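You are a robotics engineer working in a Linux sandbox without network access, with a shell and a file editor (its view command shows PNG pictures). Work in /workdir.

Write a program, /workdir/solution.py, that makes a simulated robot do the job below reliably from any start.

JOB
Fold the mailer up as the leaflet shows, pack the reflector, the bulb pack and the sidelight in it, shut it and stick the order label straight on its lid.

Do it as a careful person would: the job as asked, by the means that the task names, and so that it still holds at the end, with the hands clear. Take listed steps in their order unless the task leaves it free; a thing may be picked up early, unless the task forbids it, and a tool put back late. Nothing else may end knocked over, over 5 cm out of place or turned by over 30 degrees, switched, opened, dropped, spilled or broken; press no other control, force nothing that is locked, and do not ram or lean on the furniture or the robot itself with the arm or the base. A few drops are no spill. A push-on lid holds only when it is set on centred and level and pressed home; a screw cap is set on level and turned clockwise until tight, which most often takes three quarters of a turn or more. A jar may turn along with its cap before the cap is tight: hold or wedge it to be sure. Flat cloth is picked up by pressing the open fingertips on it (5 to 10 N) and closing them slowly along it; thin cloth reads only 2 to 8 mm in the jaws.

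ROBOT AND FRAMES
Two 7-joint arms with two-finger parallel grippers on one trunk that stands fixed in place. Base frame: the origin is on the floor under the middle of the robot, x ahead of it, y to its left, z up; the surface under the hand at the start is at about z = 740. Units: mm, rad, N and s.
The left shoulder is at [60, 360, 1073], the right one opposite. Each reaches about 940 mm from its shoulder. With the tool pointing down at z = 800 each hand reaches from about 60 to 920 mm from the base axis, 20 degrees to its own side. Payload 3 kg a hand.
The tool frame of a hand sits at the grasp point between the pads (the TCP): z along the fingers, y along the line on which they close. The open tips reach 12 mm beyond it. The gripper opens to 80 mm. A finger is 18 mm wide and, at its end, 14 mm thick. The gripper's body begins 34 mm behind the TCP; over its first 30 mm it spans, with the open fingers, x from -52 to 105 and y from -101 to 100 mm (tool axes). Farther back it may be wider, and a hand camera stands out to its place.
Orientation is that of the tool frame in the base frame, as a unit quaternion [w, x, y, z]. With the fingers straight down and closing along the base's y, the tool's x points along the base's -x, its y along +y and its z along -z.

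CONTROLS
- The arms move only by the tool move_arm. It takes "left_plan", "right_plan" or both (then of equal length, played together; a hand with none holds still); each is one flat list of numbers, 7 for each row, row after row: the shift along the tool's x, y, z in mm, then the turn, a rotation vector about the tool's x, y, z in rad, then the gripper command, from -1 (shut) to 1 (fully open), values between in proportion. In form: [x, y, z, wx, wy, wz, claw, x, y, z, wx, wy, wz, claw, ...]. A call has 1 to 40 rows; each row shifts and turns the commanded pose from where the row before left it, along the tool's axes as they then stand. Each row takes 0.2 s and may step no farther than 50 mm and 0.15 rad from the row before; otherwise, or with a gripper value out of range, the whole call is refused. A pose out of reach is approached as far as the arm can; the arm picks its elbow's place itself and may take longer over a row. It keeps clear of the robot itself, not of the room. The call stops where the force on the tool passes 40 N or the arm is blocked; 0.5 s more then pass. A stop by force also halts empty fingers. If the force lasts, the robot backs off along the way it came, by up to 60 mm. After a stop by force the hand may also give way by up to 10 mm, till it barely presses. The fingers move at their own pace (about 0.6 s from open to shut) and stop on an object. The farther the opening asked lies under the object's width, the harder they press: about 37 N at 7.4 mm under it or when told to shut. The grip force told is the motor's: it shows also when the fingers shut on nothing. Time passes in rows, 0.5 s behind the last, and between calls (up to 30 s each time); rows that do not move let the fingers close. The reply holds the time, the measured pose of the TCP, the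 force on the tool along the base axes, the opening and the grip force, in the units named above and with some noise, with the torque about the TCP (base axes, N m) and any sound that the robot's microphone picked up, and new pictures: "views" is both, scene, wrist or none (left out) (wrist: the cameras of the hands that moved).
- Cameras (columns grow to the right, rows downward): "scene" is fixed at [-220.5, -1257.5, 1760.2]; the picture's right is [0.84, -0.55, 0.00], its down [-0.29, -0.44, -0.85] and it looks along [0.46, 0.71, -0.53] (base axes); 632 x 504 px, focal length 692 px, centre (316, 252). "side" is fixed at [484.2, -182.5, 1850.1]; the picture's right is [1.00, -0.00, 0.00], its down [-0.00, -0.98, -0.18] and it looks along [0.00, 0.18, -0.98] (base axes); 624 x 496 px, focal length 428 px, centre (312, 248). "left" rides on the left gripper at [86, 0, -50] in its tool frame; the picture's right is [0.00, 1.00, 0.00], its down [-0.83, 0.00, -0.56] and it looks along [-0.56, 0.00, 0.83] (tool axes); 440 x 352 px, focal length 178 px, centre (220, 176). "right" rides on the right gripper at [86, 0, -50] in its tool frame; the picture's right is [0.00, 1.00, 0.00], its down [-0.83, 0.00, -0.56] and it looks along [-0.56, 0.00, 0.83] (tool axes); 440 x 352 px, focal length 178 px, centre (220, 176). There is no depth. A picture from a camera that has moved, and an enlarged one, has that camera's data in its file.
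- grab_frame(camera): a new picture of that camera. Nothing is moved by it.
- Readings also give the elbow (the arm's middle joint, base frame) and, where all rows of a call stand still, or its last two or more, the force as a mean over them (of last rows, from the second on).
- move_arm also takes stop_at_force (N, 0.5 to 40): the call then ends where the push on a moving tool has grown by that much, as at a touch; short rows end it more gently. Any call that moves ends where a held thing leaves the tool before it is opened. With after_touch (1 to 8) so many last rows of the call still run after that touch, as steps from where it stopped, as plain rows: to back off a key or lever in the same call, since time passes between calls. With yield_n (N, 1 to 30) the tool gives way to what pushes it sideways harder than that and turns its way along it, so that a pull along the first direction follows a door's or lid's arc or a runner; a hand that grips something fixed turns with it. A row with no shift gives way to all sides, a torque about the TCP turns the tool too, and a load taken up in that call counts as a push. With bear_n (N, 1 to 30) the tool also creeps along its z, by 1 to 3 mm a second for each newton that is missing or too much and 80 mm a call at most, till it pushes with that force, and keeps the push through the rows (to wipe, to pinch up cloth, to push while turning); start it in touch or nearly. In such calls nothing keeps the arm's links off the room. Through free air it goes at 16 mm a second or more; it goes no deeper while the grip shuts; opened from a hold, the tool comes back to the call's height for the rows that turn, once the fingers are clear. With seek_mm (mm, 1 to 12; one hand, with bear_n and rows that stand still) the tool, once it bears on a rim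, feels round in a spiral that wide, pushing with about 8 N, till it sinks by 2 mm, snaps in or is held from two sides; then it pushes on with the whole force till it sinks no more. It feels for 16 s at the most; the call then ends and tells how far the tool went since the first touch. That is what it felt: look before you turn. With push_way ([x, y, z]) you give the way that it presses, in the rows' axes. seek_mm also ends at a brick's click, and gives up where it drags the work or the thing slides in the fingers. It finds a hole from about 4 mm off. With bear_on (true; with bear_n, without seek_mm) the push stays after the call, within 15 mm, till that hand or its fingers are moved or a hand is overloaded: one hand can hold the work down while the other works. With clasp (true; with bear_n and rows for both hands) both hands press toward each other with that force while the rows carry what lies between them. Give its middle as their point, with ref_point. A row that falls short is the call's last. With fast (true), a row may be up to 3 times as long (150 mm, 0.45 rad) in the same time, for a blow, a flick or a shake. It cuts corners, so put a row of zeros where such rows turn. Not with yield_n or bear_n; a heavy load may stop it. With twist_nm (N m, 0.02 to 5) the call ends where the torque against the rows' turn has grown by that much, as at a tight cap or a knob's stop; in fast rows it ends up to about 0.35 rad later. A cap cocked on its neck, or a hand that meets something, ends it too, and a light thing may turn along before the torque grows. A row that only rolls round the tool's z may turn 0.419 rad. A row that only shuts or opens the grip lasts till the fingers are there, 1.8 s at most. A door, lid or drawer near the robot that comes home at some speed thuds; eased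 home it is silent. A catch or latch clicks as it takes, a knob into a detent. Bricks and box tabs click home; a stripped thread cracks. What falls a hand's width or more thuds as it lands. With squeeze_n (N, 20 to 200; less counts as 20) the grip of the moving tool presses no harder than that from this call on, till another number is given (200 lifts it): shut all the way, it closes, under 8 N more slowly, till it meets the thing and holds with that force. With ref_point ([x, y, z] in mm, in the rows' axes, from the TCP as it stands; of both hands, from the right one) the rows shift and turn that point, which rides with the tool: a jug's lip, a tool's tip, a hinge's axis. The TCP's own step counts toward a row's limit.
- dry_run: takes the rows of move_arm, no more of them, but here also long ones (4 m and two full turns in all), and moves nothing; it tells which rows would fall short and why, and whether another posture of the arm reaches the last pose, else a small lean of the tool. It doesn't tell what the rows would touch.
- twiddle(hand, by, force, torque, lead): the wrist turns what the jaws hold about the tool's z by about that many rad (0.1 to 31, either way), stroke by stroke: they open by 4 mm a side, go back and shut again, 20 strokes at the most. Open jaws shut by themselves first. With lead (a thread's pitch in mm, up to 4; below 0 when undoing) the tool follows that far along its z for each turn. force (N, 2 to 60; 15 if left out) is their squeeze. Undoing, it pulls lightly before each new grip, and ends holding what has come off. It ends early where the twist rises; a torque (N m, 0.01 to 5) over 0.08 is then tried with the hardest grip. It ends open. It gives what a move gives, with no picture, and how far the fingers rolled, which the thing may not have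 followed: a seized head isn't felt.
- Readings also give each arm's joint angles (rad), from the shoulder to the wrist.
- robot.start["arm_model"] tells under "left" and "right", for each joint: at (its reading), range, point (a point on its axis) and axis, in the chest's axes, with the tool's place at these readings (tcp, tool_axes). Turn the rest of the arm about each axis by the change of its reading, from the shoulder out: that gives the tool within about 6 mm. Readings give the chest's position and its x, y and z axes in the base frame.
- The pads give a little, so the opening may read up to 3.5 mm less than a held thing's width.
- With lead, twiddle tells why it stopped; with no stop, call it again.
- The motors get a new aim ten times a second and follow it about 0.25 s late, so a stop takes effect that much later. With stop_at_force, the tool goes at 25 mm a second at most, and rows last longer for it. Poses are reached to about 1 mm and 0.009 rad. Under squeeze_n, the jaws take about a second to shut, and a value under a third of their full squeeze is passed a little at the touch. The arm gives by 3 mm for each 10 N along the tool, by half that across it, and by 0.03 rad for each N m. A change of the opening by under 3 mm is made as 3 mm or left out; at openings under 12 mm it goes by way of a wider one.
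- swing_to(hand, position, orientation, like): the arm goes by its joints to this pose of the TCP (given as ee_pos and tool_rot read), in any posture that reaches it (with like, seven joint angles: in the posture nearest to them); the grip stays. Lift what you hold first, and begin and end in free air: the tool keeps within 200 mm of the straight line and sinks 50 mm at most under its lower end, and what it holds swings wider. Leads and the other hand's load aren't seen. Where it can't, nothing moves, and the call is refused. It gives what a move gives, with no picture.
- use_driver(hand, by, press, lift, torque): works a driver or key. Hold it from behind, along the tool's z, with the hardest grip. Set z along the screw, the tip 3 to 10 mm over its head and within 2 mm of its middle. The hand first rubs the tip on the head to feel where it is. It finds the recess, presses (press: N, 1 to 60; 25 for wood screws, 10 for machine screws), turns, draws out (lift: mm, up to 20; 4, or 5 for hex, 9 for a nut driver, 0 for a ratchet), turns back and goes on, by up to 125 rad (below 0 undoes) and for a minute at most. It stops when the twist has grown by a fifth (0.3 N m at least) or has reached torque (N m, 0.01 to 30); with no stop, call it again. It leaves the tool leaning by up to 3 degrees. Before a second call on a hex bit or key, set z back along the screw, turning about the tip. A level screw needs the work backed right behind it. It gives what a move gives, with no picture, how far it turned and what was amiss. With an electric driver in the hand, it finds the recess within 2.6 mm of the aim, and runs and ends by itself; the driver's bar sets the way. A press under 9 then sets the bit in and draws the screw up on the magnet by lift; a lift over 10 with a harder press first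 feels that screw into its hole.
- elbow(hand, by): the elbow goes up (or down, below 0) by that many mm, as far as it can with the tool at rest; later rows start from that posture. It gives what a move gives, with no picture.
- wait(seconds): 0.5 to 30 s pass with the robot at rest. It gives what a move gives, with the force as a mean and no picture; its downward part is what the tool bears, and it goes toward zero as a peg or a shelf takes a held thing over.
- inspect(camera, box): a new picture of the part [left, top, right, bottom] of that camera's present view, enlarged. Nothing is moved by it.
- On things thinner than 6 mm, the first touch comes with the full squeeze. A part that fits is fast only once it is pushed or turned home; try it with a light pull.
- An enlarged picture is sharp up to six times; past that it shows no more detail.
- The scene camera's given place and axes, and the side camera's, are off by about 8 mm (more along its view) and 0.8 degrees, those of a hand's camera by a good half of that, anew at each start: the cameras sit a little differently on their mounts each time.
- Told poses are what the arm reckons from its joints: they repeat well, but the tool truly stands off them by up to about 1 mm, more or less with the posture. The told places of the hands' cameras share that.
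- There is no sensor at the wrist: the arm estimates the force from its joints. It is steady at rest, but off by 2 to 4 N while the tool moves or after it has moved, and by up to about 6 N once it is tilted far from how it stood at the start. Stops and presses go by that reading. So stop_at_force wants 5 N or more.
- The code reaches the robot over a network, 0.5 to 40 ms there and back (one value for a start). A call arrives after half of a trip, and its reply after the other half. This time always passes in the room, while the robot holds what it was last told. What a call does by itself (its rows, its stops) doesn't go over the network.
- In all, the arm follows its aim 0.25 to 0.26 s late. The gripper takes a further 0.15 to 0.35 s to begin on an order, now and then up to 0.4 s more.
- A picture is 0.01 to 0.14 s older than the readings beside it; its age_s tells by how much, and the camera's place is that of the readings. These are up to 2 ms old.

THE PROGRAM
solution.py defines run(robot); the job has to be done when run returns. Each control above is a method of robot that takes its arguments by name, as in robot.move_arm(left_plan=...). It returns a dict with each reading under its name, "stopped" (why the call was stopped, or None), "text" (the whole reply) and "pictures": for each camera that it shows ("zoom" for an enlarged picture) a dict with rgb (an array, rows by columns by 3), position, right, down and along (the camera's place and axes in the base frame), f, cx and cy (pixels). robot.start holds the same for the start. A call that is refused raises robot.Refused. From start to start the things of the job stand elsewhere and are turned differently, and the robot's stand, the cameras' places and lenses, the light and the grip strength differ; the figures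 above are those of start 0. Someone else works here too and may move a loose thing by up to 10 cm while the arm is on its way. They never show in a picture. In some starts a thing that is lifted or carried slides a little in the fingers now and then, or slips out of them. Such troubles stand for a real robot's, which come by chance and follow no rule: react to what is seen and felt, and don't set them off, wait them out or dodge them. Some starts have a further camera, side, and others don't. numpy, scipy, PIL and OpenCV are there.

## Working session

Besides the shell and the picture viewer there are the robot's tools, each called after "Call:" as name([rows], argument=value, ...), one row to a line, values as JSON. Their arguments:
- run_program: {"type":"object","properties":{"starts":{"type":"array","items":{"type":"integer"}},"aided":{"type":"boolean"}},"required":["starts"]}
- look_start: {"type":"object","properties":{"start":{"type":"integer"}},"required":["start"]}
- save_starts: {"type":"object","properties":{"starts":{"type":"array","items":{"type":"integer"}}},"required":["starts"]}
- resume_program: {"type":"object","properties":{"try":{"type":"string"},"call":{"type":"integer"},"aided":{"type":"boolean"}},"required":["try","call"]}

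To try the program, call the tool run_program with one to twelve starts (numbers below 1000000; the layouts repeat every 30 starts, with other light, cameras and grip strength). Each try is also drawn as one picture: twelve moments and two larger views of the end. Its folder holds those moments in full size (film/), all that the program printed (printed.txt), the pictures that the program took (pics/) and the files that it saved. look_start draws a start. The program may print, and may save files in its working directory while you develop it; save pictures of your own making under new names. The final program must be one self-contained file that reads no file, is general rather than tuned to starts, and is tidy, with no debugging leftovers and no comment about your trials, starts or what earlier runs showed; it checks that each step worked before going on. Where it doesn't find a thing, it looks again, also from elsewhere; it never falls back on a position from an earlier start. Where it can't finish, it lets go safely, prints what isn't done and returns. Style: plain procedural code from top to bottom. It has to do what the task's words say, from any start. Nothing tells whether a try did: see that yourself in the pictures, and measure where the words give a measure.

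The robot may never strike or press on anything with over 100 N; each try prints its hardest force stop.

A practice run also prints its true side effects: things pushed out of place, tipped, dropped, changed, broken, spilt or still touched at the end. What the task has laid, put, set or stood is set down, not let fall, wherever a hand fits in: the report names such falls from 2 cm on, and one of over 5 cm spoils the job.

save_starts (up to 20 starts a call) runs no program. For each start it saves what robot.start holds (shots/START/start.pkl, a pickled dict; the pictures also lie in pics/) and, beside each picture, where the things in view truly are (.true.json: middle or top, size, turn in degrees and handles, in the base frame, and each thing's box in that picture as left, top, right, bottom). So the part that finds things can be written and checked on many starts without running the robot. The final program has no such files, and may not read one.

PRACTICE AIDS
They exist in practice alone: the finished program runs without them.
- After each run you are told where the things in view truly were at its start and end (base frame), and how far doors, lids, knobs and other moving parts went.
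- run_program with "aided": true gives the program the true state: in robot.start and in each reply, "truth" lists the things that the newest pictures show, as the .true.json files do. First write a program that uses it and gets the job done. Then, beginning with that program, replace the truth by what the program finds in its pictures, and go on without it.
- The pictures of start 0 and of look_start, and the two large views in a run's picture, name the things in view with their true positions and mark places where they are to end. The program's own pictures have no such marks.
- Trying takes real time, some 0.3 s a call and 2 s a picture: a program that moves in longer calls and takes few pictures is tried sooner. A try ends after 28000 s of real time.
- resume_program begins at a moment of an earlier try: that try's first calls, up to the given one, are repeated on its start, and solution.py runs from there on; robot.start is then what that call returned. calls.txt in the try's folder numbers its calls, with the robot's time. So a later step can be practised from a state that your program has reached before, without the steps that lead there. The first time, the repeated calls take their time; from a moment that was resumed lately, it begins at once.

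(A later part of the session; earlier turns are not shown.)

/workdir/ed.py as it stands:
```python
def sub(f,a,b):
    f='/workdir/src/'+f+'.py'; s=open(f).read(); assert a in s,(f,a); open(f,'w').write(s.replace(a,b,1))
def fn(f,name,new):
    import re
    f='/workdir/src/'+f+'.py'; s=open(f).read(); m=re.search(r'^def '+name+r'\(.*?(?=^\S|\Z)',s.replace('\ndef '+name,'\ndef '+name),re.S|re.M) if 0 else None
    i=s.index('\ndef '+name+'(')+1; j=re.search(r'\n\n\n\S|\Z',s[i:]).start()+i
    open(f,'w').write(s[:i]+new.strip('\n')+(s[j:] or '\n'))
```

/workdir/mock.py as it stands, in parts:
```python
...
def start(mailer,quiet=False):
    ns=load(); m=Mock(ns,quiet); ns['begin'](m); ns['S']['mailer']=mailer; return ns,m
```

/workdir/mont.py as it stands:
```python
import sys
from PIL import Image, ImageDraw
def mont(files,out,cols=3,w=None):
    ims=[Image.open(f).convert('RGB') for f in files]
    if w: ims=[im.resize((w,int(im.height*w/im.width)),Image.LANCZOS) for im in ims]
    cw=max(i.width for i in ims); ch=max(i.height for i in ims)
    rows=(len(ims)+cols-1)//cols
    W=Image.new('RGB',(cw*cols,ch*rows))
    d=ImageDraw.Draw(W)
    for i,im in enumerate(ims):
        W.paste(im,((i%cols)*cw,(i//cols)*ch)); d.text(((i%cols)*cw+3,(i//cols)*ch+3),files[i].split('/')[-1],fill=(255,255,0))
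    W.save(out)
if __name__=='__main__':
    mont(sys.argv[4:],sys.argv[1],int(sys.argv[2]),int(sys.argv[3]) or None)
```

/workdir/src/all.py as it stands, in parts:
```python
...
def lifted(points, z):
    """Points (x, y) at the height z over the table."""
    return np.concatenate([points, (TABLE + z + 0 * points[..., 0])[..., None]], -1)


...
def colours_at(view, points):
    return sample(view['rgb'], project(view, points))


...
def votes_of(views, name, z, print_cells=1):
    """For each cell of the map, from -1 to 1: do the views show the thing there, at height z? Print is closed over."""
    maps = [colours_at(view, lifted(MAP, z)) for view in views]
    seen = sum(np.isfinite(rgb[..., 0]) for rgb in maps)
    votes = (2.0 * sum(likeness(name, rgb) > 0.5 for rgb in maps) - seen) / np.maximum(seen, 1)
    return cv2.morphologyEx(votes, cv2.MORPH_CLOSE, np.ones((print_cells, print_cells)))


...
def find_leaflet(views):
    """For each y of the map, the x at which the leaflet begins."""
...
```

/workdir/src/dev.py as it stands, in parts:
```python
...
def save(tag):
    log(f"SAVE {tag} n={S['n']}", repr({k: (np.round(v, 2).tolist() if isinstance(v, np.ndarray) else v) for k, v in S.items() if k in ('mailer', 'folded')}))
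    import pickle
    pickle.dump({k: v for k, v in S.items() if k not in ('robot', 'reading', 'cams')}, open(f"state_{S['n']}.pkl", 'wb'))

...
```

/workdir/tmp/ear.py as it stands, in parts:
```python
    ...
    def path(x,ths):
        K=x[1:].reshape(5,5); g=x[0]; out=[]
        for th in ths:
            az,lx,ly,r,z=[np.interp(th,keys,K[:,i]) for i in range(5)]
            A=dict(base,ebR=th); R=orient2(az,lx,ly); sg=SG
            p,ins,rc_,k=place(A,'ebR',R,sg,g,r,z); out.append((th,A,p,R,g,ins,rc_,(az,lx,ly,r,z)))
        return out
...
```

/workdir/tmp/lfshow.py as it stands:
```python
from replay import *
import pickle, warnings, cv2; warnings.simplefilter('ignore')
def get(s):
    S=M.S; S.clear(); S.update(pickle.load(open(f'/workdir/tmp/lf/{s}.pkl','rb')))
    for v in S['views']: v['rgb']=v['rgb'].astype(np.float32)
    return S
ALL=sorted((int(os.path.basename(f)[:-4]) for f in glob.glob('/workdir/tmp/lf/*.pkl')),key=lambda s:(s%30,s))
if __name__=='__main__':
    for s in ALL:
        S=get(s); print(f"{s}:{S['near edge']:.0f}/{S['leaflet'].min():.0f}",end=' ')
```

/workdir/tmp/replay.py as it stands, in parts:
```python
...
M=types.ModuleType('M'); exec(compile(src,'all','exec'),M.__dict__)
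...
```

```bash
cd /workdir && sed -n 385,615p src/all.py
```

```text
def camera_of(view):
    """The camera's place and axes, corrected for the way that it sits on its mount."""
    shift, turn = np.split(S['mount'][view['hand']], 2)
    return view['position'] + view['axes'] @ shift, view['axes'] @ Rotation.from_rotvec(np.radians(turn)).as_matrix()


def project(view, points):
    position, axes = camera_of(view)
    q = (points - position) @ axes
    return vec(view['cx'], view['cy']) + view['f'] * q[..., :2] / np.maximum(q[..., 2:], 1)


def sample(image, uv):
    uv = (np.clip(uv, -9, 9999) - 0.5).astype(np.float32)
    return cv2.remap(image, uv[..., 0], uv[..., 1], cv2.INTER_LINEAR, borderValue=[np.nan] * 3)


def colours_at(view, points):
    return sample(view['rgb'], project(view, points))


def likeness(name, rgb):
    """How much each pixel has the colour of that thing: about 1 on it, and 0 or less beside it."""
    r, g, b = np.moveaxis(rgb, -1, 0)
    if name == 'reflector':
        return (r - 2.5 * g + 1.5 * b) / 0.5 * (r > b)
    if name == 'bulb pack':
        return np.maximum(b - r, 0) / 0.4
    if name == 'sidelight':
        lit = np.minimum((r - 1.6) / 0.3, np.minimum(r - g - 0.1, g - b) / 0.1)
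        return np.maximum(np.minimum(r - g - 0.3, g - b) / 0.35, lit)
    if name == 'label':
        return np.minimum((r - 1) / 0.5, (r - b) / 0.1 + 0.3) * (r < 1.35 * b)
    if name == 'leaflet':
        return (r - b) / 0.2
    return (r - b) / 0.48 * ((r < 1.55 * g) & (g < 1.9 * b))


def votes_of(views, name, z, print_cells=1):
    """For each cell of the map, from -1 to 1: do the views show the thing there, at height z? Print is closed over."""
    maps = [colours_at(view, lifted(MAP, z)) for view in views]
    seen = sum(np.isfinite(rgb[..., 0]) for rgb in maps)
    votes = (2.0 * sum(likeness(name, rgb) > 0.5 for rgb in maps) - seen) / np.maximum(seen, 1)
    return cv2.morphologyEx(votes, cv2.MORPH_CLOSE, np.ones((print_cells, print_cells)))


def match(votes, outline, yaws, rim=3):
    """The place where `outline` best covers the map's votes, and how well."""
    half = int(np.linalg.norm(outline, axis=1).max() / 4) + rim + 1
    padded = cv2.copyMakeBorder(votes.astype(np.float32), *[half] * 4, cv2.BORDER_CONSTANT, value=0)
    disc = cv2.getStructuringElement(cv2.MORPH_ELLIPSE, (2 * rim + 1, 2 * rim + 1))
    fits = []
    for yaw in yaws:
        inside = np.zeros((2 * half + 1, 2 * half + 1), np.float32)
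        cv2.fillPoly(inside, [np.int32(16 * (placed(outline, (0, 0, yaw))[:, ::-1] / 4 + half))], 1, shift=4)
        pattern = 2 * inside - cv2.dilate(inside, disc)
        scores = cv2.matchTemplate(padded, pattern, cv2.TM_CCORR) / np.abs(pattern).sum()
        fits.append((vec(*MAP[np.unravel_index(scores.argmax(), scores.shape)], yaw), scores.max()))
    return max(fits, key=lambda fit: fit[1])


def outline_height(view, edges, points, out):
    """A side that faces the camera ends at its foot, any other at its top."""
    return np.where(((camera_of(view)[0][:2] - points) * out).sum(-1) > 0, edges[:, 4], edges[:, 5])


def find_edges(view, name, edges, place, reach):
    """Where the thing ends in the picture, within `reach` pixels of these edges: rows (x, y, z, u, v, nu, nv)."""
    points, out = placed(edges[:, :2], place), placed(edges[:, 2:4], (0, 0, place[2]))
    z = outline_height(view, edges, points, out)
    uv = project(view, lifted(points, z))
    tangent = project(view, lifted(points + out[:, ::-1] * (-1, 1), z)) - uv
    normal = tangent[:, ::-1] * (-1, 1) / (np.linalg.norm(tangent, axis=1, keepdims=True) + 1e-9)
    steps = np.arange(-reach - 4, reach + 4.1, 0.5)
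    profiles = sample(likeness(name, view['rgb']), uv[:, None] + steps[:, None] * normal[:, None])
    windows = np.lib.stride_tricks.sliding_window_view(profiles, 17, 1)
    bare_beyond = windows[..., 13:].mean(2) < 0.4
    falls = np.nan_to_num((windows[..., 4:8].mean(2) - windows[..., 9:13].mean(2)) * bare_beyond)
    best = falls.argmax(1)
    window = windows[np.arange(len(best)), best]
    inner, outer = window[:, 1:4].mean(1), window[:, 13:16].mean(1)
    good = (inner - outer > 0.35) & (falls.max(1) > 0.2) & np.isfinite(window).all(1)
    shift = steps[best + 4] - 0.25 + 0.5 * (window[:, 4:13] - outer[:, None]).sum(1) / np.maximum(inner - outer, 0.1)
    return np.c_[edges[:, :2], z, uv + shift[:, None] * normal, normal][good]


def misses(views, found, place):
    """How far, in pixels, the edges of a thing at `place` lie from those that were found in the views."""
    pixels = []
    for view, rows in zip(views, found):
        expected = project(view, lifted(placed(rows[:, :2], place), rows[:, 2]))
        pixels.append(((expected - rows[:, 3:5]) * rows[:, 5:]).sum(1))
    return np.concatenate(pixels)


def softened(pixels):
    """Gives stray edges little weight in a fit."""
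    return pixels / np.sqrt(1 + np.abs(pixels) / 0.3)


def refine(views, name, edges, place, reaches=(8, 4, 2)):
    """Fits the place of a prism to its edges in the views; also gives the share of them that fit."""
    def residuals(x):
        return np.r_[softened(misses(views, found, x)), 0.01 * (x - start)]

    for reach in reaches:
        found, start = [find_edges(view, name, edges, place, reach) for view in views], vec(*place)
        place = least_squares(residuals, start, max_nfev=15).x
    return place, (np.abs(misses(views, found, place)) < 1.5).sum() / len(edges) / len(views)


def calibrate(views, place):
    """Fits the place of the flat blank and the mounts of both cameras to the views."""
    def residuals(x):
        S['mount'] = {'left': x[3:9], 'right': x[9:]}
        return np.r_[softened(misses(views, found, x[:3])), 0.3 * x[3:] / np.tile([4, 4, 7, 0.5, 0.5, 0.5], 2)]

    x = np.r_[place, S['mount']['left'], S['mount']['right']]
    for reach in (10, 4, 2):
        found = [find_edges(view, 'card', edges_of(BLANK), x[:3], reach) for view in views]
        x = least_squares(residuals, x, x_scale='jac', max_nfev=12).x
        residuals(x)
    return x[:3]


def search_card(views, edges, place):
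    """For each of some turns, the place near `place` where the most edges have card on their inner side alone."""
    shifts = np.mgrid[-128:129:8.0, -128:129:8.0].reshape(2, -1).T
    guesses = []
    for yaw in place[2] + np.arange(-42, 43, 6):
        points, out = placed(edges[:, :2], (*place[:2], yaw)) + shifts[:, None], placed(edges[:, 2:4], (0, 0, yaw))
        scores = 0
        for view in views:
            z = outline_height(view, edges, points, out)
            inner, outer = (likeness('card', colours_at(view, lifted(points + way * out, z))) for way in (-8, 8))
            scores += ((inner > 0.4) & (outer < 0.4)).sum(1)
        guesses.append(vec(*(place[:2] + shifts[scores.argmax()]), yaw))
    return guesses


def find_good(views, name):
    on_table = MAP[..., 1] < S['left edge']
    return match(votes_of(views, name, 14, 3) * on_table, rounded(*GOODS[name]), range(-90, 90, 10))


def find_label(views):
    before_leaflet = MAP[..., 0] < S['leaflet'].min() + 60
    return match(votes_of(views, 'label', LABEL_HEIGHT, 4) * before_leaflet, LABEL, range(-170, -10, 5))


def find_leaflet(views):
    """For each y of the map, the x at which the leaflet begins."""
    corners = np.int32((placed(BLANK, S['mailer']) - MAP[0, 0])[:, ::-1] / 4 + 0.5)
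    blank = cv2.dilate(cv2.fillPoly(np.zeros(MAP.shape[:2], np.uint8), [corners], 1), np.ones((5, 5)))
    shown = np.uint8((votes_of(views, 'leaflet', 0) > 0) & (MAP[..., 0] > S['mailer'][0]) & (blank == 0))
    _, parts, sizes, _ = cv2.connectedComponentsWithStats(cv2.morphologyEx(shown, cv2.MORPH_OPEN, np.ones((5, 5))))
    if len(sizes) < 2:
        raise Trouble('the leaflet was not found')
    leaflet = cv2.dilate(np.uint8(parts == 1 + sizes[1:, 4].argmax()), np.ones((1, 9)))
    return np.where(leaflet, MAP[..., 0], 2000).min(0)


def table_edge(views, axis, start, way, band):
    """The first line that runs right across `band`, going along `axis` from `start`; else where the views end."""
    grid = np.moveaxis(MAP, axis, 0)
    grid = np.ascontiguousarray(grid[:, (grid[0, :, 1 - axis] > band[0]) & (grid[0, :, 1 - axis] < band[1])])
    rgb = np.concatenate([colours_at(view, lifted(grid, 0)) for view in views], 1)
    rgb[likeness('card', rgb) > 0.3] = np.nan
    steps = np.abs(rgb[4:] - rgb[:-4]).sum(2)
    sharp = steps > np.maximum(0.1, 0.7 * cv2.dilate(np.nan_to_num(steps), np.ones((9, 1))))
    shares = (sharp.sum(1) + 1) / (np.isfinite(steps).sum(1) + 1)
    shares[[0, -1]] = 1
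    lines = grid[2:-2, 0, axis][shares > 0.45]
    return lines[way * (lines - start) > 0][::way][0]


# ------------------------------------------------------------------------------------------------ looking for things

def look_from(poses):
    """Takes the hands to their poses, high over the work, and returns their views."""
    move_both({hand: way_over(hand, pose, pose[0][2] - TABLE) + [pose] for hand, pose in poses.items()})
    S['views'] = [snapshot(hand) for hand in poses]
    return S['views']


def look_around(hands=HANDS, rise=0.0):
    """Views of the whole table."""
    views = []
    for x, y, z, camera, lean in ((560, 440, 350, 90, 12), (560, 180, 320, 90, 0), (690, 190, 320, 20, 0),
                                  (580, 170, 320, 180, 0), (400, 170, 320, 180, 0)):
        views += look_from({hand: (vec(x - rise, SIDE[hand] * y - 40, TABLE + z + rise),
                                   attitude(SIDE[hand] * camera, lean, -90 * SIDE[hand]), 80) for hand in hands})
    return views


def survey():
    """Finds the blank, the goods, the label, the leaflet and the table's edges, and how the cameras sit."""
    for rise in (0, 40):
        views = look_around(rise=rise)
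        blank, quality = match(votes_of(views, 'card', 3), BLANK, range(-180, 180, 4), 8)
        log('blank', blank, quality)  # DEV
        if quality < 0.6:
            continue
        S['mailer'] = calibrate(views, blank)
        S['leaflet'] = find_leaflet(views)
        found = {name: find_good(views, name) for name in GOODS}
        found['label'] = find_label(views[1:4:2])
        log(S['mailer'], S['mount'], found)  # DEV
        if min(quality for _, quality in found.values()) < 0.3:
            continue
        S['goods'] = {name: found[name][0] for name in GOODS}
        S['label'] = refine(views[1:2], 'label', LABEL_EDGES, found['label'][0])[0]
        places = np.array([place for place, _ in found.values()])
        near = max(table_edge(views, 0, places[:, 0].min() - 30, -1, (-700, 450)), S['leaflet'].min() - 560)
        S['near edge'] = near
        S['left edge'] = table_edge(views, 1, max(places[:, 1].max() + 30, 380), 1, (near + 20, near + 450))
        log('near', near, 'end', S['left edge'], 'far', S['leaflet'].min())  # DEV
        return
    raise Trouble('not all things of the job were found')


def look_at_mailer(hands=HANDS, aside=True):
    """Measures anew where the mailer is; if it isn't near its last place, looks from over the card that shows."""
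    edges, guess, flat = mailer_edges(), vec(*S['mailer']), 'back wall' not in S['folded']
    for height in (280, 310, 340):
        x, y = placed(MIDDLE * flat, guess)
        views = look_from({hand: (vec(max(x - 100, 380), y + 150 * SIDE[hand], TABLE + height), attitude(180), 80)
                           for hand in hands})
        place, share = refine(views, 'card', edges, guess)
        if share < 0.6:
            fits = [refine(views, 'card', edges, start) for start in search_card(views, edges[::2], guess)]
```

```bash
cd /workdir && cat tmp/replay.py && cat mk.sh final.sh && cat tmp/verdict.sh
```

```text
import sys, glob, json, os, re, numpy as np
from PIL import Image
sys.path.insert(0,'/workdir')
src=''.join(l for l in open('/workdir/src/all.py') if not l.rstrip().endswith('# DEV'))
import types
M=types.ModuleType('M'); exec(compile(src,'all','exec'),M.__dict__)
np.set_printoptions(precision=1,suppress=True,linewidth=200); np.seterr(all='ignore')
class Rob:
    class Refused(Exception): pass
    def __init__(s,d):
        s.f={h:sorted(f for f in glob.glob(f'{d}/pics/*_{h}.png') if '/000_' not in f) for h in M.HANDS}
    def grab_frame(s,camera):
        f=s.f[camera].pop(0); j=json.load(open(f[:-3]+'json')); j['rgb']=np.array(Image.open(f).convert('RGB'))
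        return {'pictures':{camera:j}}
def load(d):
    S=M.S; S.clear()
    S.update({'robot':Rob(d),'clicks':0,'folded':set(),'mailer':np.zeros(3),'left edge':640,'grey':{},'mount':{h:np.zeros(6) for h in M.HANDS}})
    keep=[]
    def look_from(poses):
        S['views']=[M.snapshot(h) for h in poses]; keep.extend(S['views']); return S['views']
    M.look_from=look_from
    M.survey()
    return keep
if __name__=='__main__':
    for d in sys.argv[1:]:
        v=load(d); S=M.S; M.choose_places()
        print(d[-8:],'near',S['near edge'],'left',S['left edge'],'leaflet',S['leaflet'].min(),'mailer',S['mailer'],'label',S['label'],'cross',S['crosswise'],S['facing'])
# dev build: master + logging + optional resume main
cd /workdir; cat src/all.py src/dev.py src/main.py > solution.py
# final build: master without the log lines
cd /workdir; grep -v '  # DEV$' src/all.py > solution.py; python3 -c "import solution"; awk 'length>120{print FILENAME": "FNR": "length}' solution.py; wc -l solution.py
# last stage and end state of each start of the latest run
k=$(ls /workdir/runs | tail -1 | cut -d_ -f1)
for d in /workdir/runs/${k}_start*; do echo "== $(basename $d) $(grep STAGE $d/log.txt | tail -1) | $(grep 'label fit' $d/log.txt | tail -1)"; grep -E "TROUBLE|False|stopped|reach|thud|search${1:+|$1}" $d/log.txt | grep -v "left the tool" | sed 's/stopped in row/STOP/; s/the force on the tool passed its limit/force/; s/; the commanded p.*//; s/out of reach, approached as far as the arm can/OOR/; s/array//g; s/np.float64//g' | cut -c1-${W:-160}; done
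```

```bash
cd /workdir/tmp && cat > lftest.py <<'E'
from lfshow import *
import numpy as np
orig=M.likeness
ths=[0.10,0.08,0.07,0.06,0.05]
for s in ALL:
    S=get(s); out=[]
    for th in ths:
        M.likeness=lambda n,rgb,th=th: (rgb[...,0]-rgb[...,2])/(2*th) if n=='leaflet' else orig(n,rgb)
        try:
            L=M.find_leaflet(S['views']); out.append(f"{L.min():5.0f}/{(L<2000).sum()*4:4d}")
        except M.Trouble: out.append('   none   ')
    print(f"{s:3d} ({s%30:2d}) stored {S['leaflet'].min():5.0f} |",' '.join(out))
E
python3 lftest.py
```

```text
 30 ( 0) stored   908 |   908/ 476   908/ 480   908/ 480   908/ 484   908/ 488
 60 ( 0) stored   920 |   920/ 476   912/ 476   908/ 480   908/ 480   908/ 484
  1 ( 1) stored   736 |   736/ 500   732/ 508   732/ 508   732/ 644   728/ 784
 31 ( 1) stored   736 |   736/ 496   732/ 500   732/ 500   732/ 504   732/ 504
 61 ( 1) stored   736 |   736/ 496   732/ 500   732/ 504   732/ 508   732/ 616
  2 ( 2) stored   840 |   840/ 488   840/ 496   840/ 508   840/ 568   840/ 784
 32 ( 2) stored   840 |   840/ 488   840/ 492   840/ 500   840/ 500   840/ 552
 62 ( 2) stored   840 |   840/ 476   840/ 484   840/ 484   840/ 488   840/ 496
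 33 ( 3) stored   788 |   788/ 532   788/ 532   788/ 540   788/ 540   788/ 544
 63 ( 3) stored   788 |   788/ 532   788/ 532   788/ 536   788/ 544   784/ 580
 34 ( 4) stored   816 |   816/ 484   816/ 484   816/ 492   816/ 504   816/ 516
 35 ( 5) stored  1000 |  1000/ 468   992/ 472   992/ 480   992/ 480   992/ 480
 65 ( 5) stored  1080 |  1080/ 172   996/ 176   996/ 180   996/ 180   992/ 180
 36 ( 6) stored   712 |   712/ 524   712/ 544   708/ 608   708/ 712   708/ 892
 66 ( 6) stored   712 |   712/ 520   712/ 520   712/ 524   708/ 524   708/ 540
  7 ( 7) stored   704 |   704/ 508   704/ 512   704/ 512   700/ 512   700/ 536
 37 ( 7) stored   700 |   700/ 512   700/ 512   700/ 512   700/ 516   700/ 588
 67 ( 7) stored   704 |   704/ 512   700/ 512   700/ 520   700/ 532   700/ 664
  8 ( 8) stored   772 |   772/ 488   768/ 500   768/ 504   768/ 512   764/ 536
 38 ( 8) stored   768 |   768/ 488   768/ 500   768/ 512   764/ 620   764/ 692
 68 ( 8) stored   772 |   772/ 488   768/ 496   768/ 496   768/ 496   768/ 504
 39 ( 9) stored   708 |   708/ 520   708/ 528   704/ 528   704/ 532   704/ 584
 10 (10) stored   768 |   768/ 500   764/ 504   764/ 516   764/ 540   764/ 708
 40 (10) stored   768 |   768/ 504   764/ 508   764/ 520   764/ 588   764/ 860
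 70 (10) stored   772 |   772/ 496   768/ 500   768/ 500   768/ 500   768/ 508
 11 (11) stored   756 |   756/ 540   756/ 540   752/ 544   752/ 544   752/ 544
 41 (11) stored   756 |   756/ 544   756/ 544   756/ 684   756/ 828   752/ 888
 12 (12) stored   712 |   712/ 500   708/ 504   708/ 504   708/ 504   704/ 512
 42 (12) stored   708 |   708/ 500   708/ 504   708/ 504   704/ 504   704/ 508
 72 (12) stored   712 |   712/ 504   708/ 512   708/ 512   708/ 564   704/ 660
 13 (13) stored   860 |   860/ 492   856/ 492   856/ 496   856/ 496   856/ 500
 43 (13) stored   860 |   860/ 492   856/ 492   856/ 500   856/ 500   852/ 500
 44 (14) stored   692 |   692/ 552   688/ 560   688/ 576   684/ 580   684/ 580
 15 (15) stored   732 |   732/ 552   732/ 552   732/ 552   732/ 560   732/ 756
 45 (15) stored   736 |   736/ 552   732/ 552   732/ 552   732/ 552   732/ 560
 16 (16) stored   684 |   684/ 516   680/ 520   680/ 520   680/ 528   676/ 544
 46 (16) stored   684 |   684/ 524   680/ 524   680/ 528   680/ 540   680/ 588
 17 (17) stored   704 |   704/ 508   700/ 512   700/ 512   700/ 512   700/ 556
 47 (17) stored   700 |   700/ 508   700/ 512   700/ 512   700/ 520   700/ 656
 18 (18) stored   688 |   688/ 488   684/ 492   684/ 492   684/ 496   684/ 508
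 48 (18) stored   688 |   688/ 488   688/ 492   684/ 496   684/ 504   684/ 536
 19 (19) stored   752 |   752/ 512   752/ 520   748/ 524   748/ 540   748/ 808
 49 (19) stored   756 |   756/ 500   752/ 508   748/ 508   748/ 512   748/ 516
 20 (20) stored   688 |   688/ 508   688/ 516   688/ 516   684/ 616   684/ 892
 50 (20) stored   688 |   688/ 516   688/ 528   684/ 676   684/ 764   684/ 932
 80 (20) stored   688 |   688/ 508   688/ 512   688/ 516   684/ 524   684/ 576
 21 (21) stored   788 |   788/ 484   788/ 492   788/ 492   788/ 496   784/ 500
 51 (21) stored   788 |   788/ 484   788/ 496   788/ 496   784/ 504   784/ 512
 22 (22) stored   764 |   764/ 544   760/ 548   760/ 552   760/ 552   760/ 636
 52 (22) stored   760 |   760/ 492   760/ 544   760/ 548   756/ 548   756/ 548
 23 (23) stored   684 |   684/ 524   684/ 524   684/ 532   684/ 532   680/ 532
 53 (23) stored   684 |   684/ 520   684/ 524   684/ 524   684/ 528   684/ 532
 24 (24) stored   760 |   760/ 504   756/ 504   756/ 504   756/ 504   756/ 504
 54 (24) stored   760 |   760/ 500   760/ 500   756/ 500   756/ 500   756/ 500
 25 (25) stored   912 |   912/ 500   908/ 504   904/ 504   904/ 508   904/ 508
 55 (25) stored   916 |   916/ 500   908/ 504   908/ 504   908/ 504   908/ 504
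 26 (26) stored   788 |   788/ 536   788/ 536   788/ 540   788/ 540   788/ 544
 56 (26) stored   788 |   788/ 536   788/ 536   788/ 544   788/ 544   788/ 556
 86 (26) stored   792 |   792/ 528   788/ 536   788/ 536   788/ 536   788/ 624
 27 (27) stored   728 |   724/ 556   724/ 560   724/ 560   724/ 560   724/ 560
 57 (27) stored   728 |   728/ 548   724/ 552   724/ 552   720/ 552   720/ 552
 28 (28) stored   696 |   696/ 544   696/ 548   696/ 548   692/ 548   692/ 552
 58 (28) stored   696 |   696/ 540   696/ 544   696/ 544   692/ 552   692/ 552
 29 (29) stored   720 |   720/ 536   720/ 552   720/ 552   716/ 552   716/ 692
 59 (29) stored   720 |   720/ 544   720/ 548   720/ 552   716/ 572   716/ 672
```

```bash
cd /workdir/tmp && cat > lfview.py <<'E'
from lfshow import *
import numpy as np, sys
rows=[]
for s in map(int,sys.argv[1:]):
    S=get(s)
    maps=[M.colours_at(v,M.lifted(M.MAP,0)) for v in S['views']]
    mean=np.nanmean(maps,0)
    rb=np.nanmedian([m[...,0]-m[...,2] for m in maps],0)
    a=np.clip(np.nan_to_num(mean)*140,0,255).astype(np.uint8)
    b=np.clip(np.nan_to_num(rb)*800+100,0,255).astype(np.uint8)[...,None].repeat(3,2)
    orig=M.likeness
    M.likeness=lambda n,rgb: (rgb[...,0]-rgb[...,2])/0.14 if n=='leaflet' else orig(n,rgb)
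    c=np.uint8((M.votes_of(S['views'],'leaflet',0)>0)*255)[...,None].repeat(3,2)
    M.likeness=orig
    rows.append(np.hstack([x[::-1,::-1] for x in (a,b,c)]))
Image.fromarray(np.vstack(rows)).save('lf.png')
E
python3 lfview.py 65 35 50 && python3 -c "
from PIL import Image; print(Image.open('/workdir/tmp/lf.png').size)"
```

```text
(1125, 789)
```

View /workdir/tmp/lf.png

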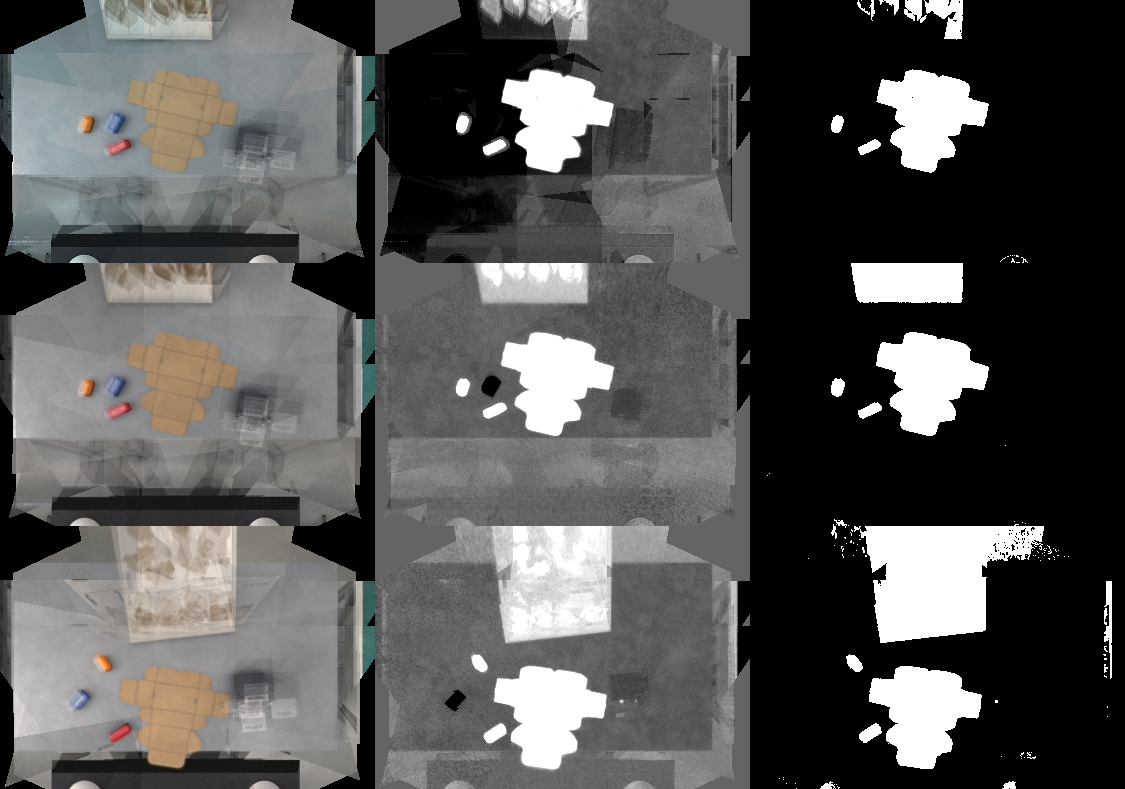

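```bash
cd /workdir && sed -n 360,386p src/all.py; grep -n "grey" src/all.py; ls runs/101_start65/pics | head -30
```

```text
        if part in S['folded']:
            edges = edges[edges[:, :2] @ out < (SIDE_CREASE + 2 if out[0] else LONG_CREASE + 2.3)]
            if part != 'back wall' or 'lid' in S['folded']:
                edges = np.r_[edges, box[box[:, 2:4] @ out > 0.9]]
    return edges


# ---------------------------------------------------------------------------------------------- reading the pictures

# The table as a map of 4 mm cells, each with its (x, y).
MAP = np.stack(np.meshgrid(np.arange(100.0, 1150, 4), np.arange(-800.0, 700, 4), indexing='ij'), -1)


def snapshot(hand):
    """A view of the hand's camera, in units of the table's grey and with NaN where the hand itself shows."""
    picture = S['robot'].grab_frame(camera=hand)['pictures'][hand]
    S['n'] += 1  # DEV
    rgb = picture['rgb'].astype(np.float32) + 1
    rgb[226:, :158] = rgb[226:, 276:] = rgb[300:] = np.nan
    if hand not in S['grey']:
        S['grey'][hand] = np.median(rgb[(np.abs(np.log(rgb[..., 0] / rgb[..., 2])) < 0.27) & (rgb[..., 1] > 60)], 0)
    axes = np.array([picture['right'], picture['down'], picture['along']]).T
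    return dict(picture, hand=hand, rgb=rgb / S['grey'][hand], axes=axes, position=vec(*picture['position']))


def camera_of(view):
    """The camera's place and axes, corrected for the way that it sits on its mount."""
374:    """A view of the hand's camera, in units of the table's grey and with NaN where the hand itself shows."""
379:    if hand not in S['grey']:
380:        S['grey'][hand] = np.median(rgb[(np.abs(np.log(rgb[..., 0] / rgb[..., 2])) < 0.27) & (rgb[..., 1] > 60)], 0)
382:    return dict(picture, hand=hand, rgb=rgb / S['grey'][hand], axes=axes, position=vec(*picture['position']))
1545:              'left edge': 640, 'grey': {}, 'mount': {hand: np.zeros(6) for hand in HANDS}})
000_left.json
000_left.png
000_right.json
000_right.png
000_scene.json
000_scene.png
000_side.json
000_side.png
002_left.json
002_left.png
003_right.json
003_right.png
006_left.json
006_left.png
007_right.json
007_right.png
009_left.json
009_left.png
010_right.json
010_right.png
013_left.json
013_left.png
014_right.json
014_right.png
016_left.json
016_left.png
017_right.json
017_right.png
021_left.json
021_left.png
```

```bash
cd /workdir && python3 mont.py tmp/m.png 4 440 runs/101_start65/pics/00{2_left,3_right,6_left,7_right,9_left}.png runs/101_start65/pics/01{0_right,3_left,4_right}.png && python3 - <<'E'
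import numpy as np
from PIL import Image
for f in ['002_left','006_left','009_left','013_left','003_right','007_right']:
    rgb=np.array(Image.open(f'/workdir/runs/101_start65/pics/{f}.png').convert('RGB')).astype(np.float32)+1
    rgb[226:, :158] = rgb[226:, 276:] = rgb[300:] = np.nan
    lr=np.log(rgb[...,0]/rgb[...,2])
    m=(np.abs(lr)<0.27)&(rgb[...,1]>60)
    print(f,np.median(rgb[m],0),m.mean(),np.histogram(lr[np.isfinite(lr)&(rgb[...,1]>60)],np.arange(-0.3,0.5,0.05))[0])
E
```

```text
002_left [135. 147. 156.] 0.12971978305785123 [26161  3777   545   161   543   204   134   131   296  4274   212    60
    21     7     7]
006_left [132. 137. 123.] 0.22148114669421487 [20812  5460  1150   415   302   383   610   524  1125 14013   679   200
    24    30    17]
009_left [139. 140. 118.] 0.17725981404958677 [13002   741   417   263   197   338   426   408  1246 21319   983    13
    12    14     6]
013_left [134. 137. 118.] 0.21373966942148762 [10850  4373  1548   535   547   482   474   371  1024 17932   782    64
    21    26    29]
003_right [107. 120. 125.] 0.6027634297520661 [  477  2428 48159 38596  3369    56    47    35    48   105   114   340
  3980    98     3]
007_right [109. 123. 129.] 0.5039256198347107 [ 1548  5437 40791 20905  7079   600   413   310   317   347   393  1176
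 10980   803   168]
```

View /workdir/tmp/m.png

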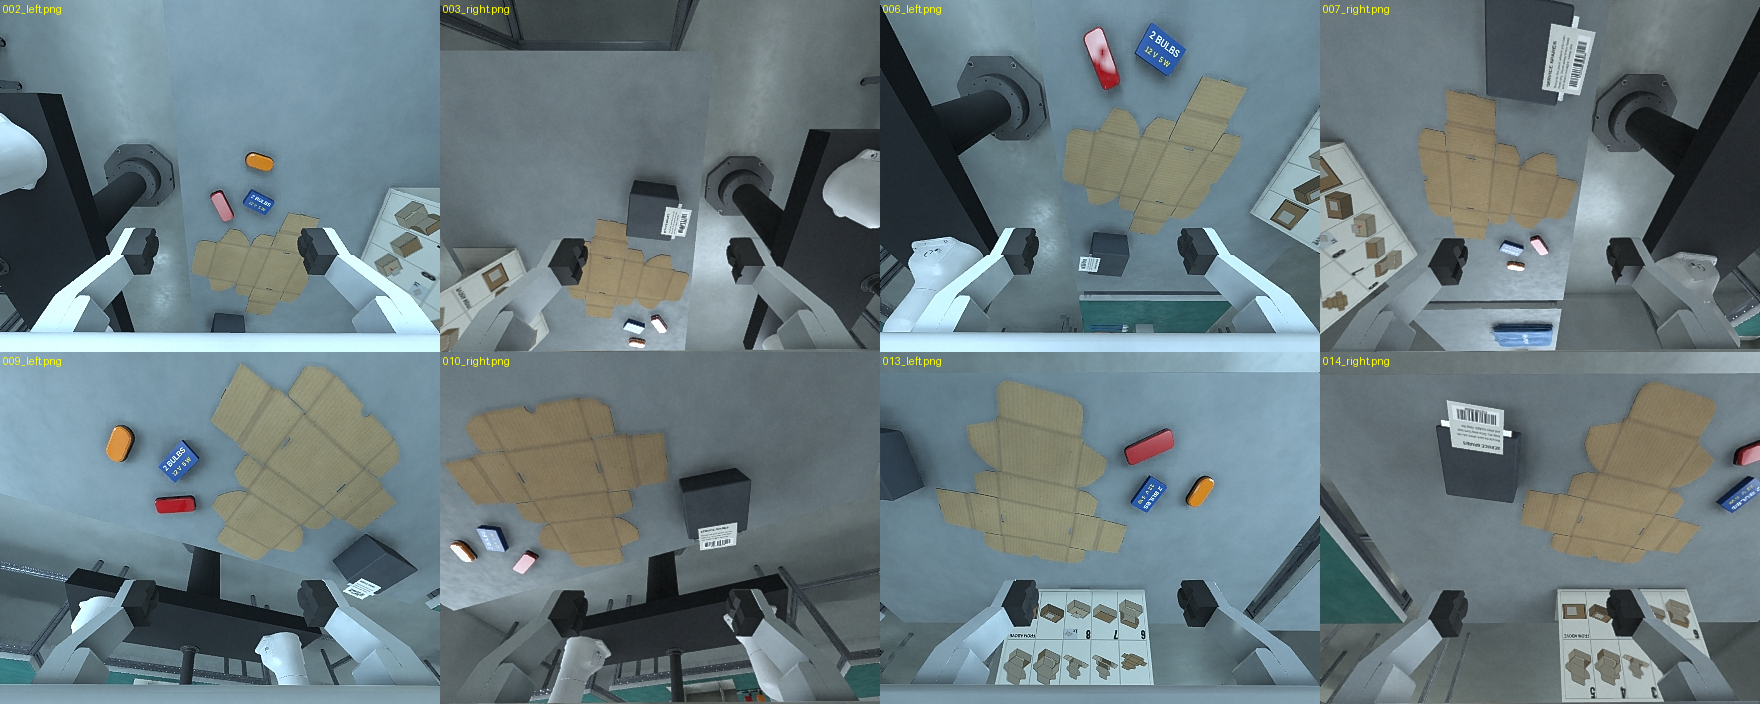

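```bash
cd /workdir && cat > tmp/greytest.py <<'E'
import numpy as np, glob, os, re
from PIL import Image
np.seterr(all='ignore')
best={}
for d in sorted(glob.glob('/workdir/runs/*_start*')):
    k=int(os.path.basename(d).split('_')[0]); m=re.search(r'start(\d+)$',d)
    if not m or k<60: continue
    if os.path.exists(d+'/pics/002_left.png') and os.path.exists(d+'/pics/003_right.png'): best[int(m.group(1))]=d
for s,d in sorted(best.items()):
    out=[]
    for f in ['002_left','003_right']:
        rgb=np.array(Image.open(f'{d}/pics/{f}.png').convert('RGB')).astype(np.float32)+1
        rgb[226:, :158] = rgb[226:, 276:] = rgb[300:] = np.nan
        old=np.median(rgb[(np.abs(np.log(rgb[...,0]/rgb[...,2]))<0.27)&(rgb[...,1]>60)],0)
        lit=rgb[rgb[...,1]>60]
        tint=np.log(lit[:,0]/lit[:,2])
        new=np.median(lit[np.abs(tint-np.median(tint))<0.2],0)
        out.append(f"{old} tint {np.median(tint):5.2f} ratio {np.round(new/old,2)}")
    print(s,' | '.join(out))
E
python3 tmp/greytest.py
```

```text
0 [125. 136. 137.] tint -0.07 ratio [1.   1.01 1.  ] | [115. 128. 138.] tint -0.17 ratio [1. 1. 1.]
1 [103. 107. 107.] tint -0.03 ratio [1. 1. 1.] | [109. 114. 116.] tint -0.07 ratio [1. 1. 1.]
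2 [130. 134. 134.] tint -0.03 ratio [1. 1. 1.] | [106. 119. 123.] tint -0.15 ratio [1. 1. 1.]
3 [ 95. 104. 108.] tint -0.14 ratio [1. 1. 1.] | [ 93. 103. 108.] tint -0.15 ratio [1. 1. 1.]
4 [106. 112. 110.] tint -0.04 ratio [1. 1. 1.] | [107. 112. 113.] tint -0.05 ratio [1. 1. 1.]
5 [120. 127. 127.] tint -0.06 ratio [1.   1.   1.01] | [116. 134. 141.] tint -0.20 ratio [0.99 0.99 1.  ]
6 [144. 157. 159.] tint -0.10 ratio [1.   1.01 1.01] | [ 95. 106. 111.] tint -0.15 ratio [1. 1. 1.]
7 [111. 115. 115.] tint -0.02 ratio [1. 1. 1.] | [ 93. 103. 107.] tint -0.13 ratio [1. 1. 1.]
8 [120. 123. 119.] tint  0.01 ratio [1. 1. 1.] | [94. 94. 90.] tint  0.05 ratio [1. 1. 1.]
9 [119. 129. 134.] tint -0.11 ratio [1.   1.01 1.  ] | [86. 93. 96.] tint -0.11 ratio [1. 1. 1.]
10 [127. 130. 130.] tint -0.02 ratio [1. 1. 1.] | [105. 112. 118.] tint -0.11 ratio [1. 1. 1.]
11 [102. 112. 114.] tint -0.11 ratio [1. 1. 1.] | [91. 95. 97.] tint -0.06 ratio [1. 1. 1.]
12 [112. 124. 128.] tint -0.14 ratio [1. 1. 1.] | [105. 107. 105.] tint  0.01 ratio [1. 1. 1.]
13 [124. 132. 132.] tint -0.06 ratio [1. 1. 1.] | [108. 123. 127.] tint -0.16 ratio [1. 1. 1.]
14 [121. 126. 123.] tint -0.01 ratio [1. 1. 1.] | [ 96. 100.  99.] tint -0.03 ratio [1. 1. 1.]
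15 [108. 115. 117.] tint -0.08 ratio [1. 1. 1.] | [118. 128. 130.] tint -0.10 ratio [1. 1. 1.]
16 [111. 114. 113.] tint -0.02 ratio [1. 1. 1.] | [88. 91. 89.] tint -0.01 ratio [1. 1. 1.]
17 [127. 136. 138.] tint -0.09 ratio [1.   1.   1.01] | [101. 108. 110.] tint -0.08 ratio [1. 1. 1.]
18 [131. 138. 143.] tint -0.09 ratio [1.   1.01 1.  ] | [109. 116. 118.] tint -0.07 ratio [1. 1. 1.]
19 [126. 131. 132.] tint -0.05 ratio [1. 1. 1.] | [112. 118. 123.] tint -0.09 ratio [1. 1. 1.]
20 [103. 113. 116.] tint -0.12 ratio [1. 1. 1.] | [ 90.  97. 100.] tint -0.11 ratio [1. 1. 1.]
21 [108. 116. 118.] tint -0.09 ratio [1. 1. 1.] | [103. 112. 117.] tint -0.13 ratio [1. 1. 1.]
22 [110. 119. 122.] tint -0.11 ratio [1.   1.   1.01] | [95. 98. 99.] tint -0.03 ratio [1. 1. 1.]
23 [126. 131. 131.] tint -0.04 ratio [1. 1. 1.] | [74. 79. 79.] tint -0.07 ratio [1. 1. 1.]
24 [130. 140. 145.] tint -0.11 ratio [1. 1. 1.] | [ 97. 111. 117.] tint -0.18 ratio [1. 1. 1.]
25 [105. 117. 122.] tint -0.13 ratio [1. 1. 1.] | [103. 106. 103.] tint  0.00 ratio [1. 1. 1.]
26 [123. 129. 131.] tint -0.07 ratio [1.   1.01 1.  ] | [ 98. 104. 104.] tint -0.06 ratio [1. 1. 1.]
27 [126. 130. 132.] tint -0.04 ratio [1. 1. 1.] | [110. 113. 113.] tint -0.04 ratio [0.99 1.   1.  ]
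28 [109. 115. 117.] tint -0.07 ratio [1. 1. 1.] | [104. 108. 107.] tint -0.03 ratio [1. 1. 1.]
29 [129. 138. 139.] tint -0.08 ratio [1.   1.   1.01] | [113. 111. 110.] tint  0.03 ratio [1. 1. 1.]
30 [129. 142. 147.] tint -0.12 ratio [1.   1.   1.01] | [101. 110. 113.] tint -0.11 ratio [1. 1. 1.]
31 [112. 121. 124.] tint -0.10 ratio [1. 1. 1.] | [ 98. 107. 107.] tint -0.09 ratio [1. 1. 1.]
32 [ 97. 105. 106.] tint -0.09 ratio [1. 1. 1.] | [104. 108. 106.] tint -0.02 ratio [1. 1. 1.]
33 [117. 124. 125.] tint -0.07 ratio [1. 1. 1.] | [104. 107. 107.] tint -0.03 ratio [1. 1. 1.]
34 [117. 125. 127.] tint -0.07 ratio [1. 1. 1.] | [118. 118. 110.] tint  0.07 ratio [1. 1. 1.]
35 [139. 144. 141.] tint -0.01 ratio [1. 1. 1.] | [113. 122. 123.] tint -0.08 ratio [1. 1. 1.]
36 [102. 108. 108.] tint -0.06 ratio [1. 1. 1.] | [ 93.  99. 100.] tint -0.07 ratio [1. 1. 1.]
37 [116. 125. 127.] tint -0.09 ratio [1. 1. 1.] | [ 99. 107. 109.] tint -0.10 ratio [1. 1. 1.]
38 [112. 124. 123.] tint -0.10 ratio [0.99 1.   1.01] | [ 94. 101. 104.] tint -0.10 ratio [1. 1. 1.]
39 [115. 122. 124.] tint -0.07 ratio [1. 1. 1.] | [100. 103. 101.] tint -0.01 ratio [1. 1. 1.]
40 [112. 120. 122.] tint -0.08 ratio [1. 1. 1.] | [ 98. 103. 108.] tint -0.09 ratio [1. 1. 1.]
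41 [111. 118. 123.] tint -0.10 ratio [1.   1.01 1.01] | [ 99. 107. 112.] tint -0.12 ratio [1. 1. 1.]
42 [111. 118. 122.] tint -0.10 ratio [1.   1.01 1.01] | [ 97. 101. 101.] tint -0.04 ratio [1. 1. 1.]
43 [107. 117. 121.] tint -0.12 ratio [1. 1. 1.] | [102. 109. 110.] tint -0.06 ratio [1.   0.99 1.  ]
44 [110. 118. 118.] tint -0.07 ratio [1.   1.01 1.  ] | [93. 95. 91.] tint  0.02 ratio [1. 1. 1.]
45 [118. 125. 127.] tint -0.07 ratio [1. 1. 1.] | [ 93. 103. 107.] tint -0.14 ratio [1. 1. 1.]
46 [120. 126. 129.] tint -0.07 ratio [1. 1. 1.] | [107. 112. 113.] tint -0.05 ratio [1. 1. 1.]
47 [108. 114. 117.] tint -0.08 ratio [1.   1.01 1.  ] | [ 94.  99. 101.] tint -0.07 ratio [1. 1. 1.]
48 [134. 139. 137.] tint -0.02 ratio [1. 1. 1.] | [106. 116. 118.] tint -0.11 ratio [1. 1. 1.]
49 [122. 129. 127.] tint -0.04 ratio [1. 1. 1.] | [85. 85. 82.] tint  0.03 ratio [1. 1. 1.]
50 [119. 126. 128.] tint -0.08 ratio [1. 1. 1.] | [102. 108. 109.] tint -0.06 ratio [1.   1.   1.01]
51 [114. 120. 121.] tint -0.06 ratio [1. 1. 1.] | [110. 115. 114.] tint -0.04 ratio [1. 1. 1.]
52 [122. 130. 129.] tint -0.05 ratio [1. 1. 1.] | [122. 130. 129.] tint -0.06 ratio [1. 1. 1.]
53 [132. 140. 142.] tint -0.08 ratio [1. 1. 1.] | [110. 114. 115.] tint -0.04 ratio [1. 1. 1.]
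54 [136. 138. 137.] tint -0.01 ratio [1. 1. 1.] | [102. 113. 119.] tint -0.15 ratio [1. 1. 1.]
55 [115. 127. 131.] tint -0.12 ratio [1. 1. 1.] | [122. 130. 131.] tint -0.07 ratio [1. 1. 1.]
56 [110. 118. 120.] tint -0.08 ratio [1. 1. 1.] | [120. 124. 125.] tint -0.04 ratio [1. 1. 1.]
57 [153. 157. 156.] tint -0.01 ratio [1. 1. 1.] | [ 98. 102. 101.] tint -0.03 ratio [1. 1. 1.]
58 [105. 115. 118.] tint -0.12 ratio [1. 1. 1.] | [108. 113. 112.] tint -0.03 ratio [1. 1. 1.]
59 [120. 127. 128.] tint -0.07 ratio [1. 1. 1.] | [100. 109. 113.] tint -0.11 ratio [1. 1. 1.]
60 [105. 111. 111.] tint -0.04 ratio [1.   1.   1.01] | [113. 118. 118.] tint -0.04 ratio [1. 1. 1.]
61 [124. 131. 131.] tint -0.06 ratio [1. 1. 1.] | [93. 97. 99.] tint -0.06 ratio [1. 1. 1.]
62 [116. 123. 126.] tint -0.08 ratio [1. 1. 1.] | [ 99. 104. 105.] tint -0.06 ratio [1. 1. 1.]
63 [128. 133. 132.] tint -0.03 ratio [1. 1. 1.] | [110. 117. 117.] tint -0.06 ratio [1. 1. 1.]
65 [135. 147. 156.] tint -0.32 ratio [0.88 1.01 1.05] | [107. 120. 125.] tint -0.15 ratio [1. 1. 1.]
66 [125. 133. 135.] tint -0.07 ratio [1. 1. 1.] | [117. 122. 125.] tint -0.06 ratio [1. 1. 1.]
67 [111. 120. 122.] tint -0.10 ratio [1. 1. 1.] | [110. 119. 127.] tint -0.15 ratio [1.   1.   1.01]
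68 [127. 130. 132.] tint -0.04 ratio [0.99 1.   1.  ] | [109. 112. 112.] tint -0.02 ratio [1. 1. 1.]
70 [134. 136. 136.] tint -0.02 ratio [1. 1. 1.] | [105. 110. 112.] tint -0.07 ratio [1.   1.   1.01]
72 [132. 134. 128.] tint  0.03 ratio [1. 1. 1.] | [95. 98. 98.] tint -0.03 ratio [1. 1. 1.]
80 [121. 128. 129.] tint -0.07 ratio [1. 1. 1.] | [110. 117. 116.] tint -0.04 ratio [1. 1. 1.]
86 [141. 142. 139.] tint  0.02 ratio [1. 1. 1.] | [121. 133. 133.] tint -0.09 ratio [1. 1. 1.]
```

```bash
cd /workdir && python3 - <<'E'
from ed import sub
sub('all',"""        S['grey'][hand] = np.median(rgb[(np.abs(np.log(rgb[..., 0] / rgb[..., 2])) < 0.27) & (rgb[..., 1] > 60)], 0)
""","""        lit = rgb[rgb[..., 1] > 60]
        tint = np.log(lit[:, 0] / lit[:, 2])
        S['grey'][hand] = np.median(lit[np.abs(tint - np.median(tint)) < 0.2], 0)
""")
E
cd tmp && python3 replay.py /workdir/runs/101_start65 /workdir/runs/101_start53 /workdir/runs/101_start57; cd .. && sh final.sh
```

```text
_start65 near 448.0 left 648.0 leaflet 996.0 mailer [736.9 -31.2  77. ] label [ 520.7 -298.4  -99.2] cross [658.   57.3   0. ] [558.  147.3 -90. ]
_start53 near 256.0 left 548.0 leaflet 684.0 mailer [481.8 -20.  123.8] label [ 540.7 -365.6 -106.9] cross [460.   -8.1   0. ] [489.   81.9 -90. ]
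_start57 near 304.0 left 492.0 leaflet 728.0 mailer [ 451.1 -125.8 -152.4] label [ 592.5 -535.9  -90.7] cross [514. -80.   0.] [490.   0. -90.]
1500 solution.py
```

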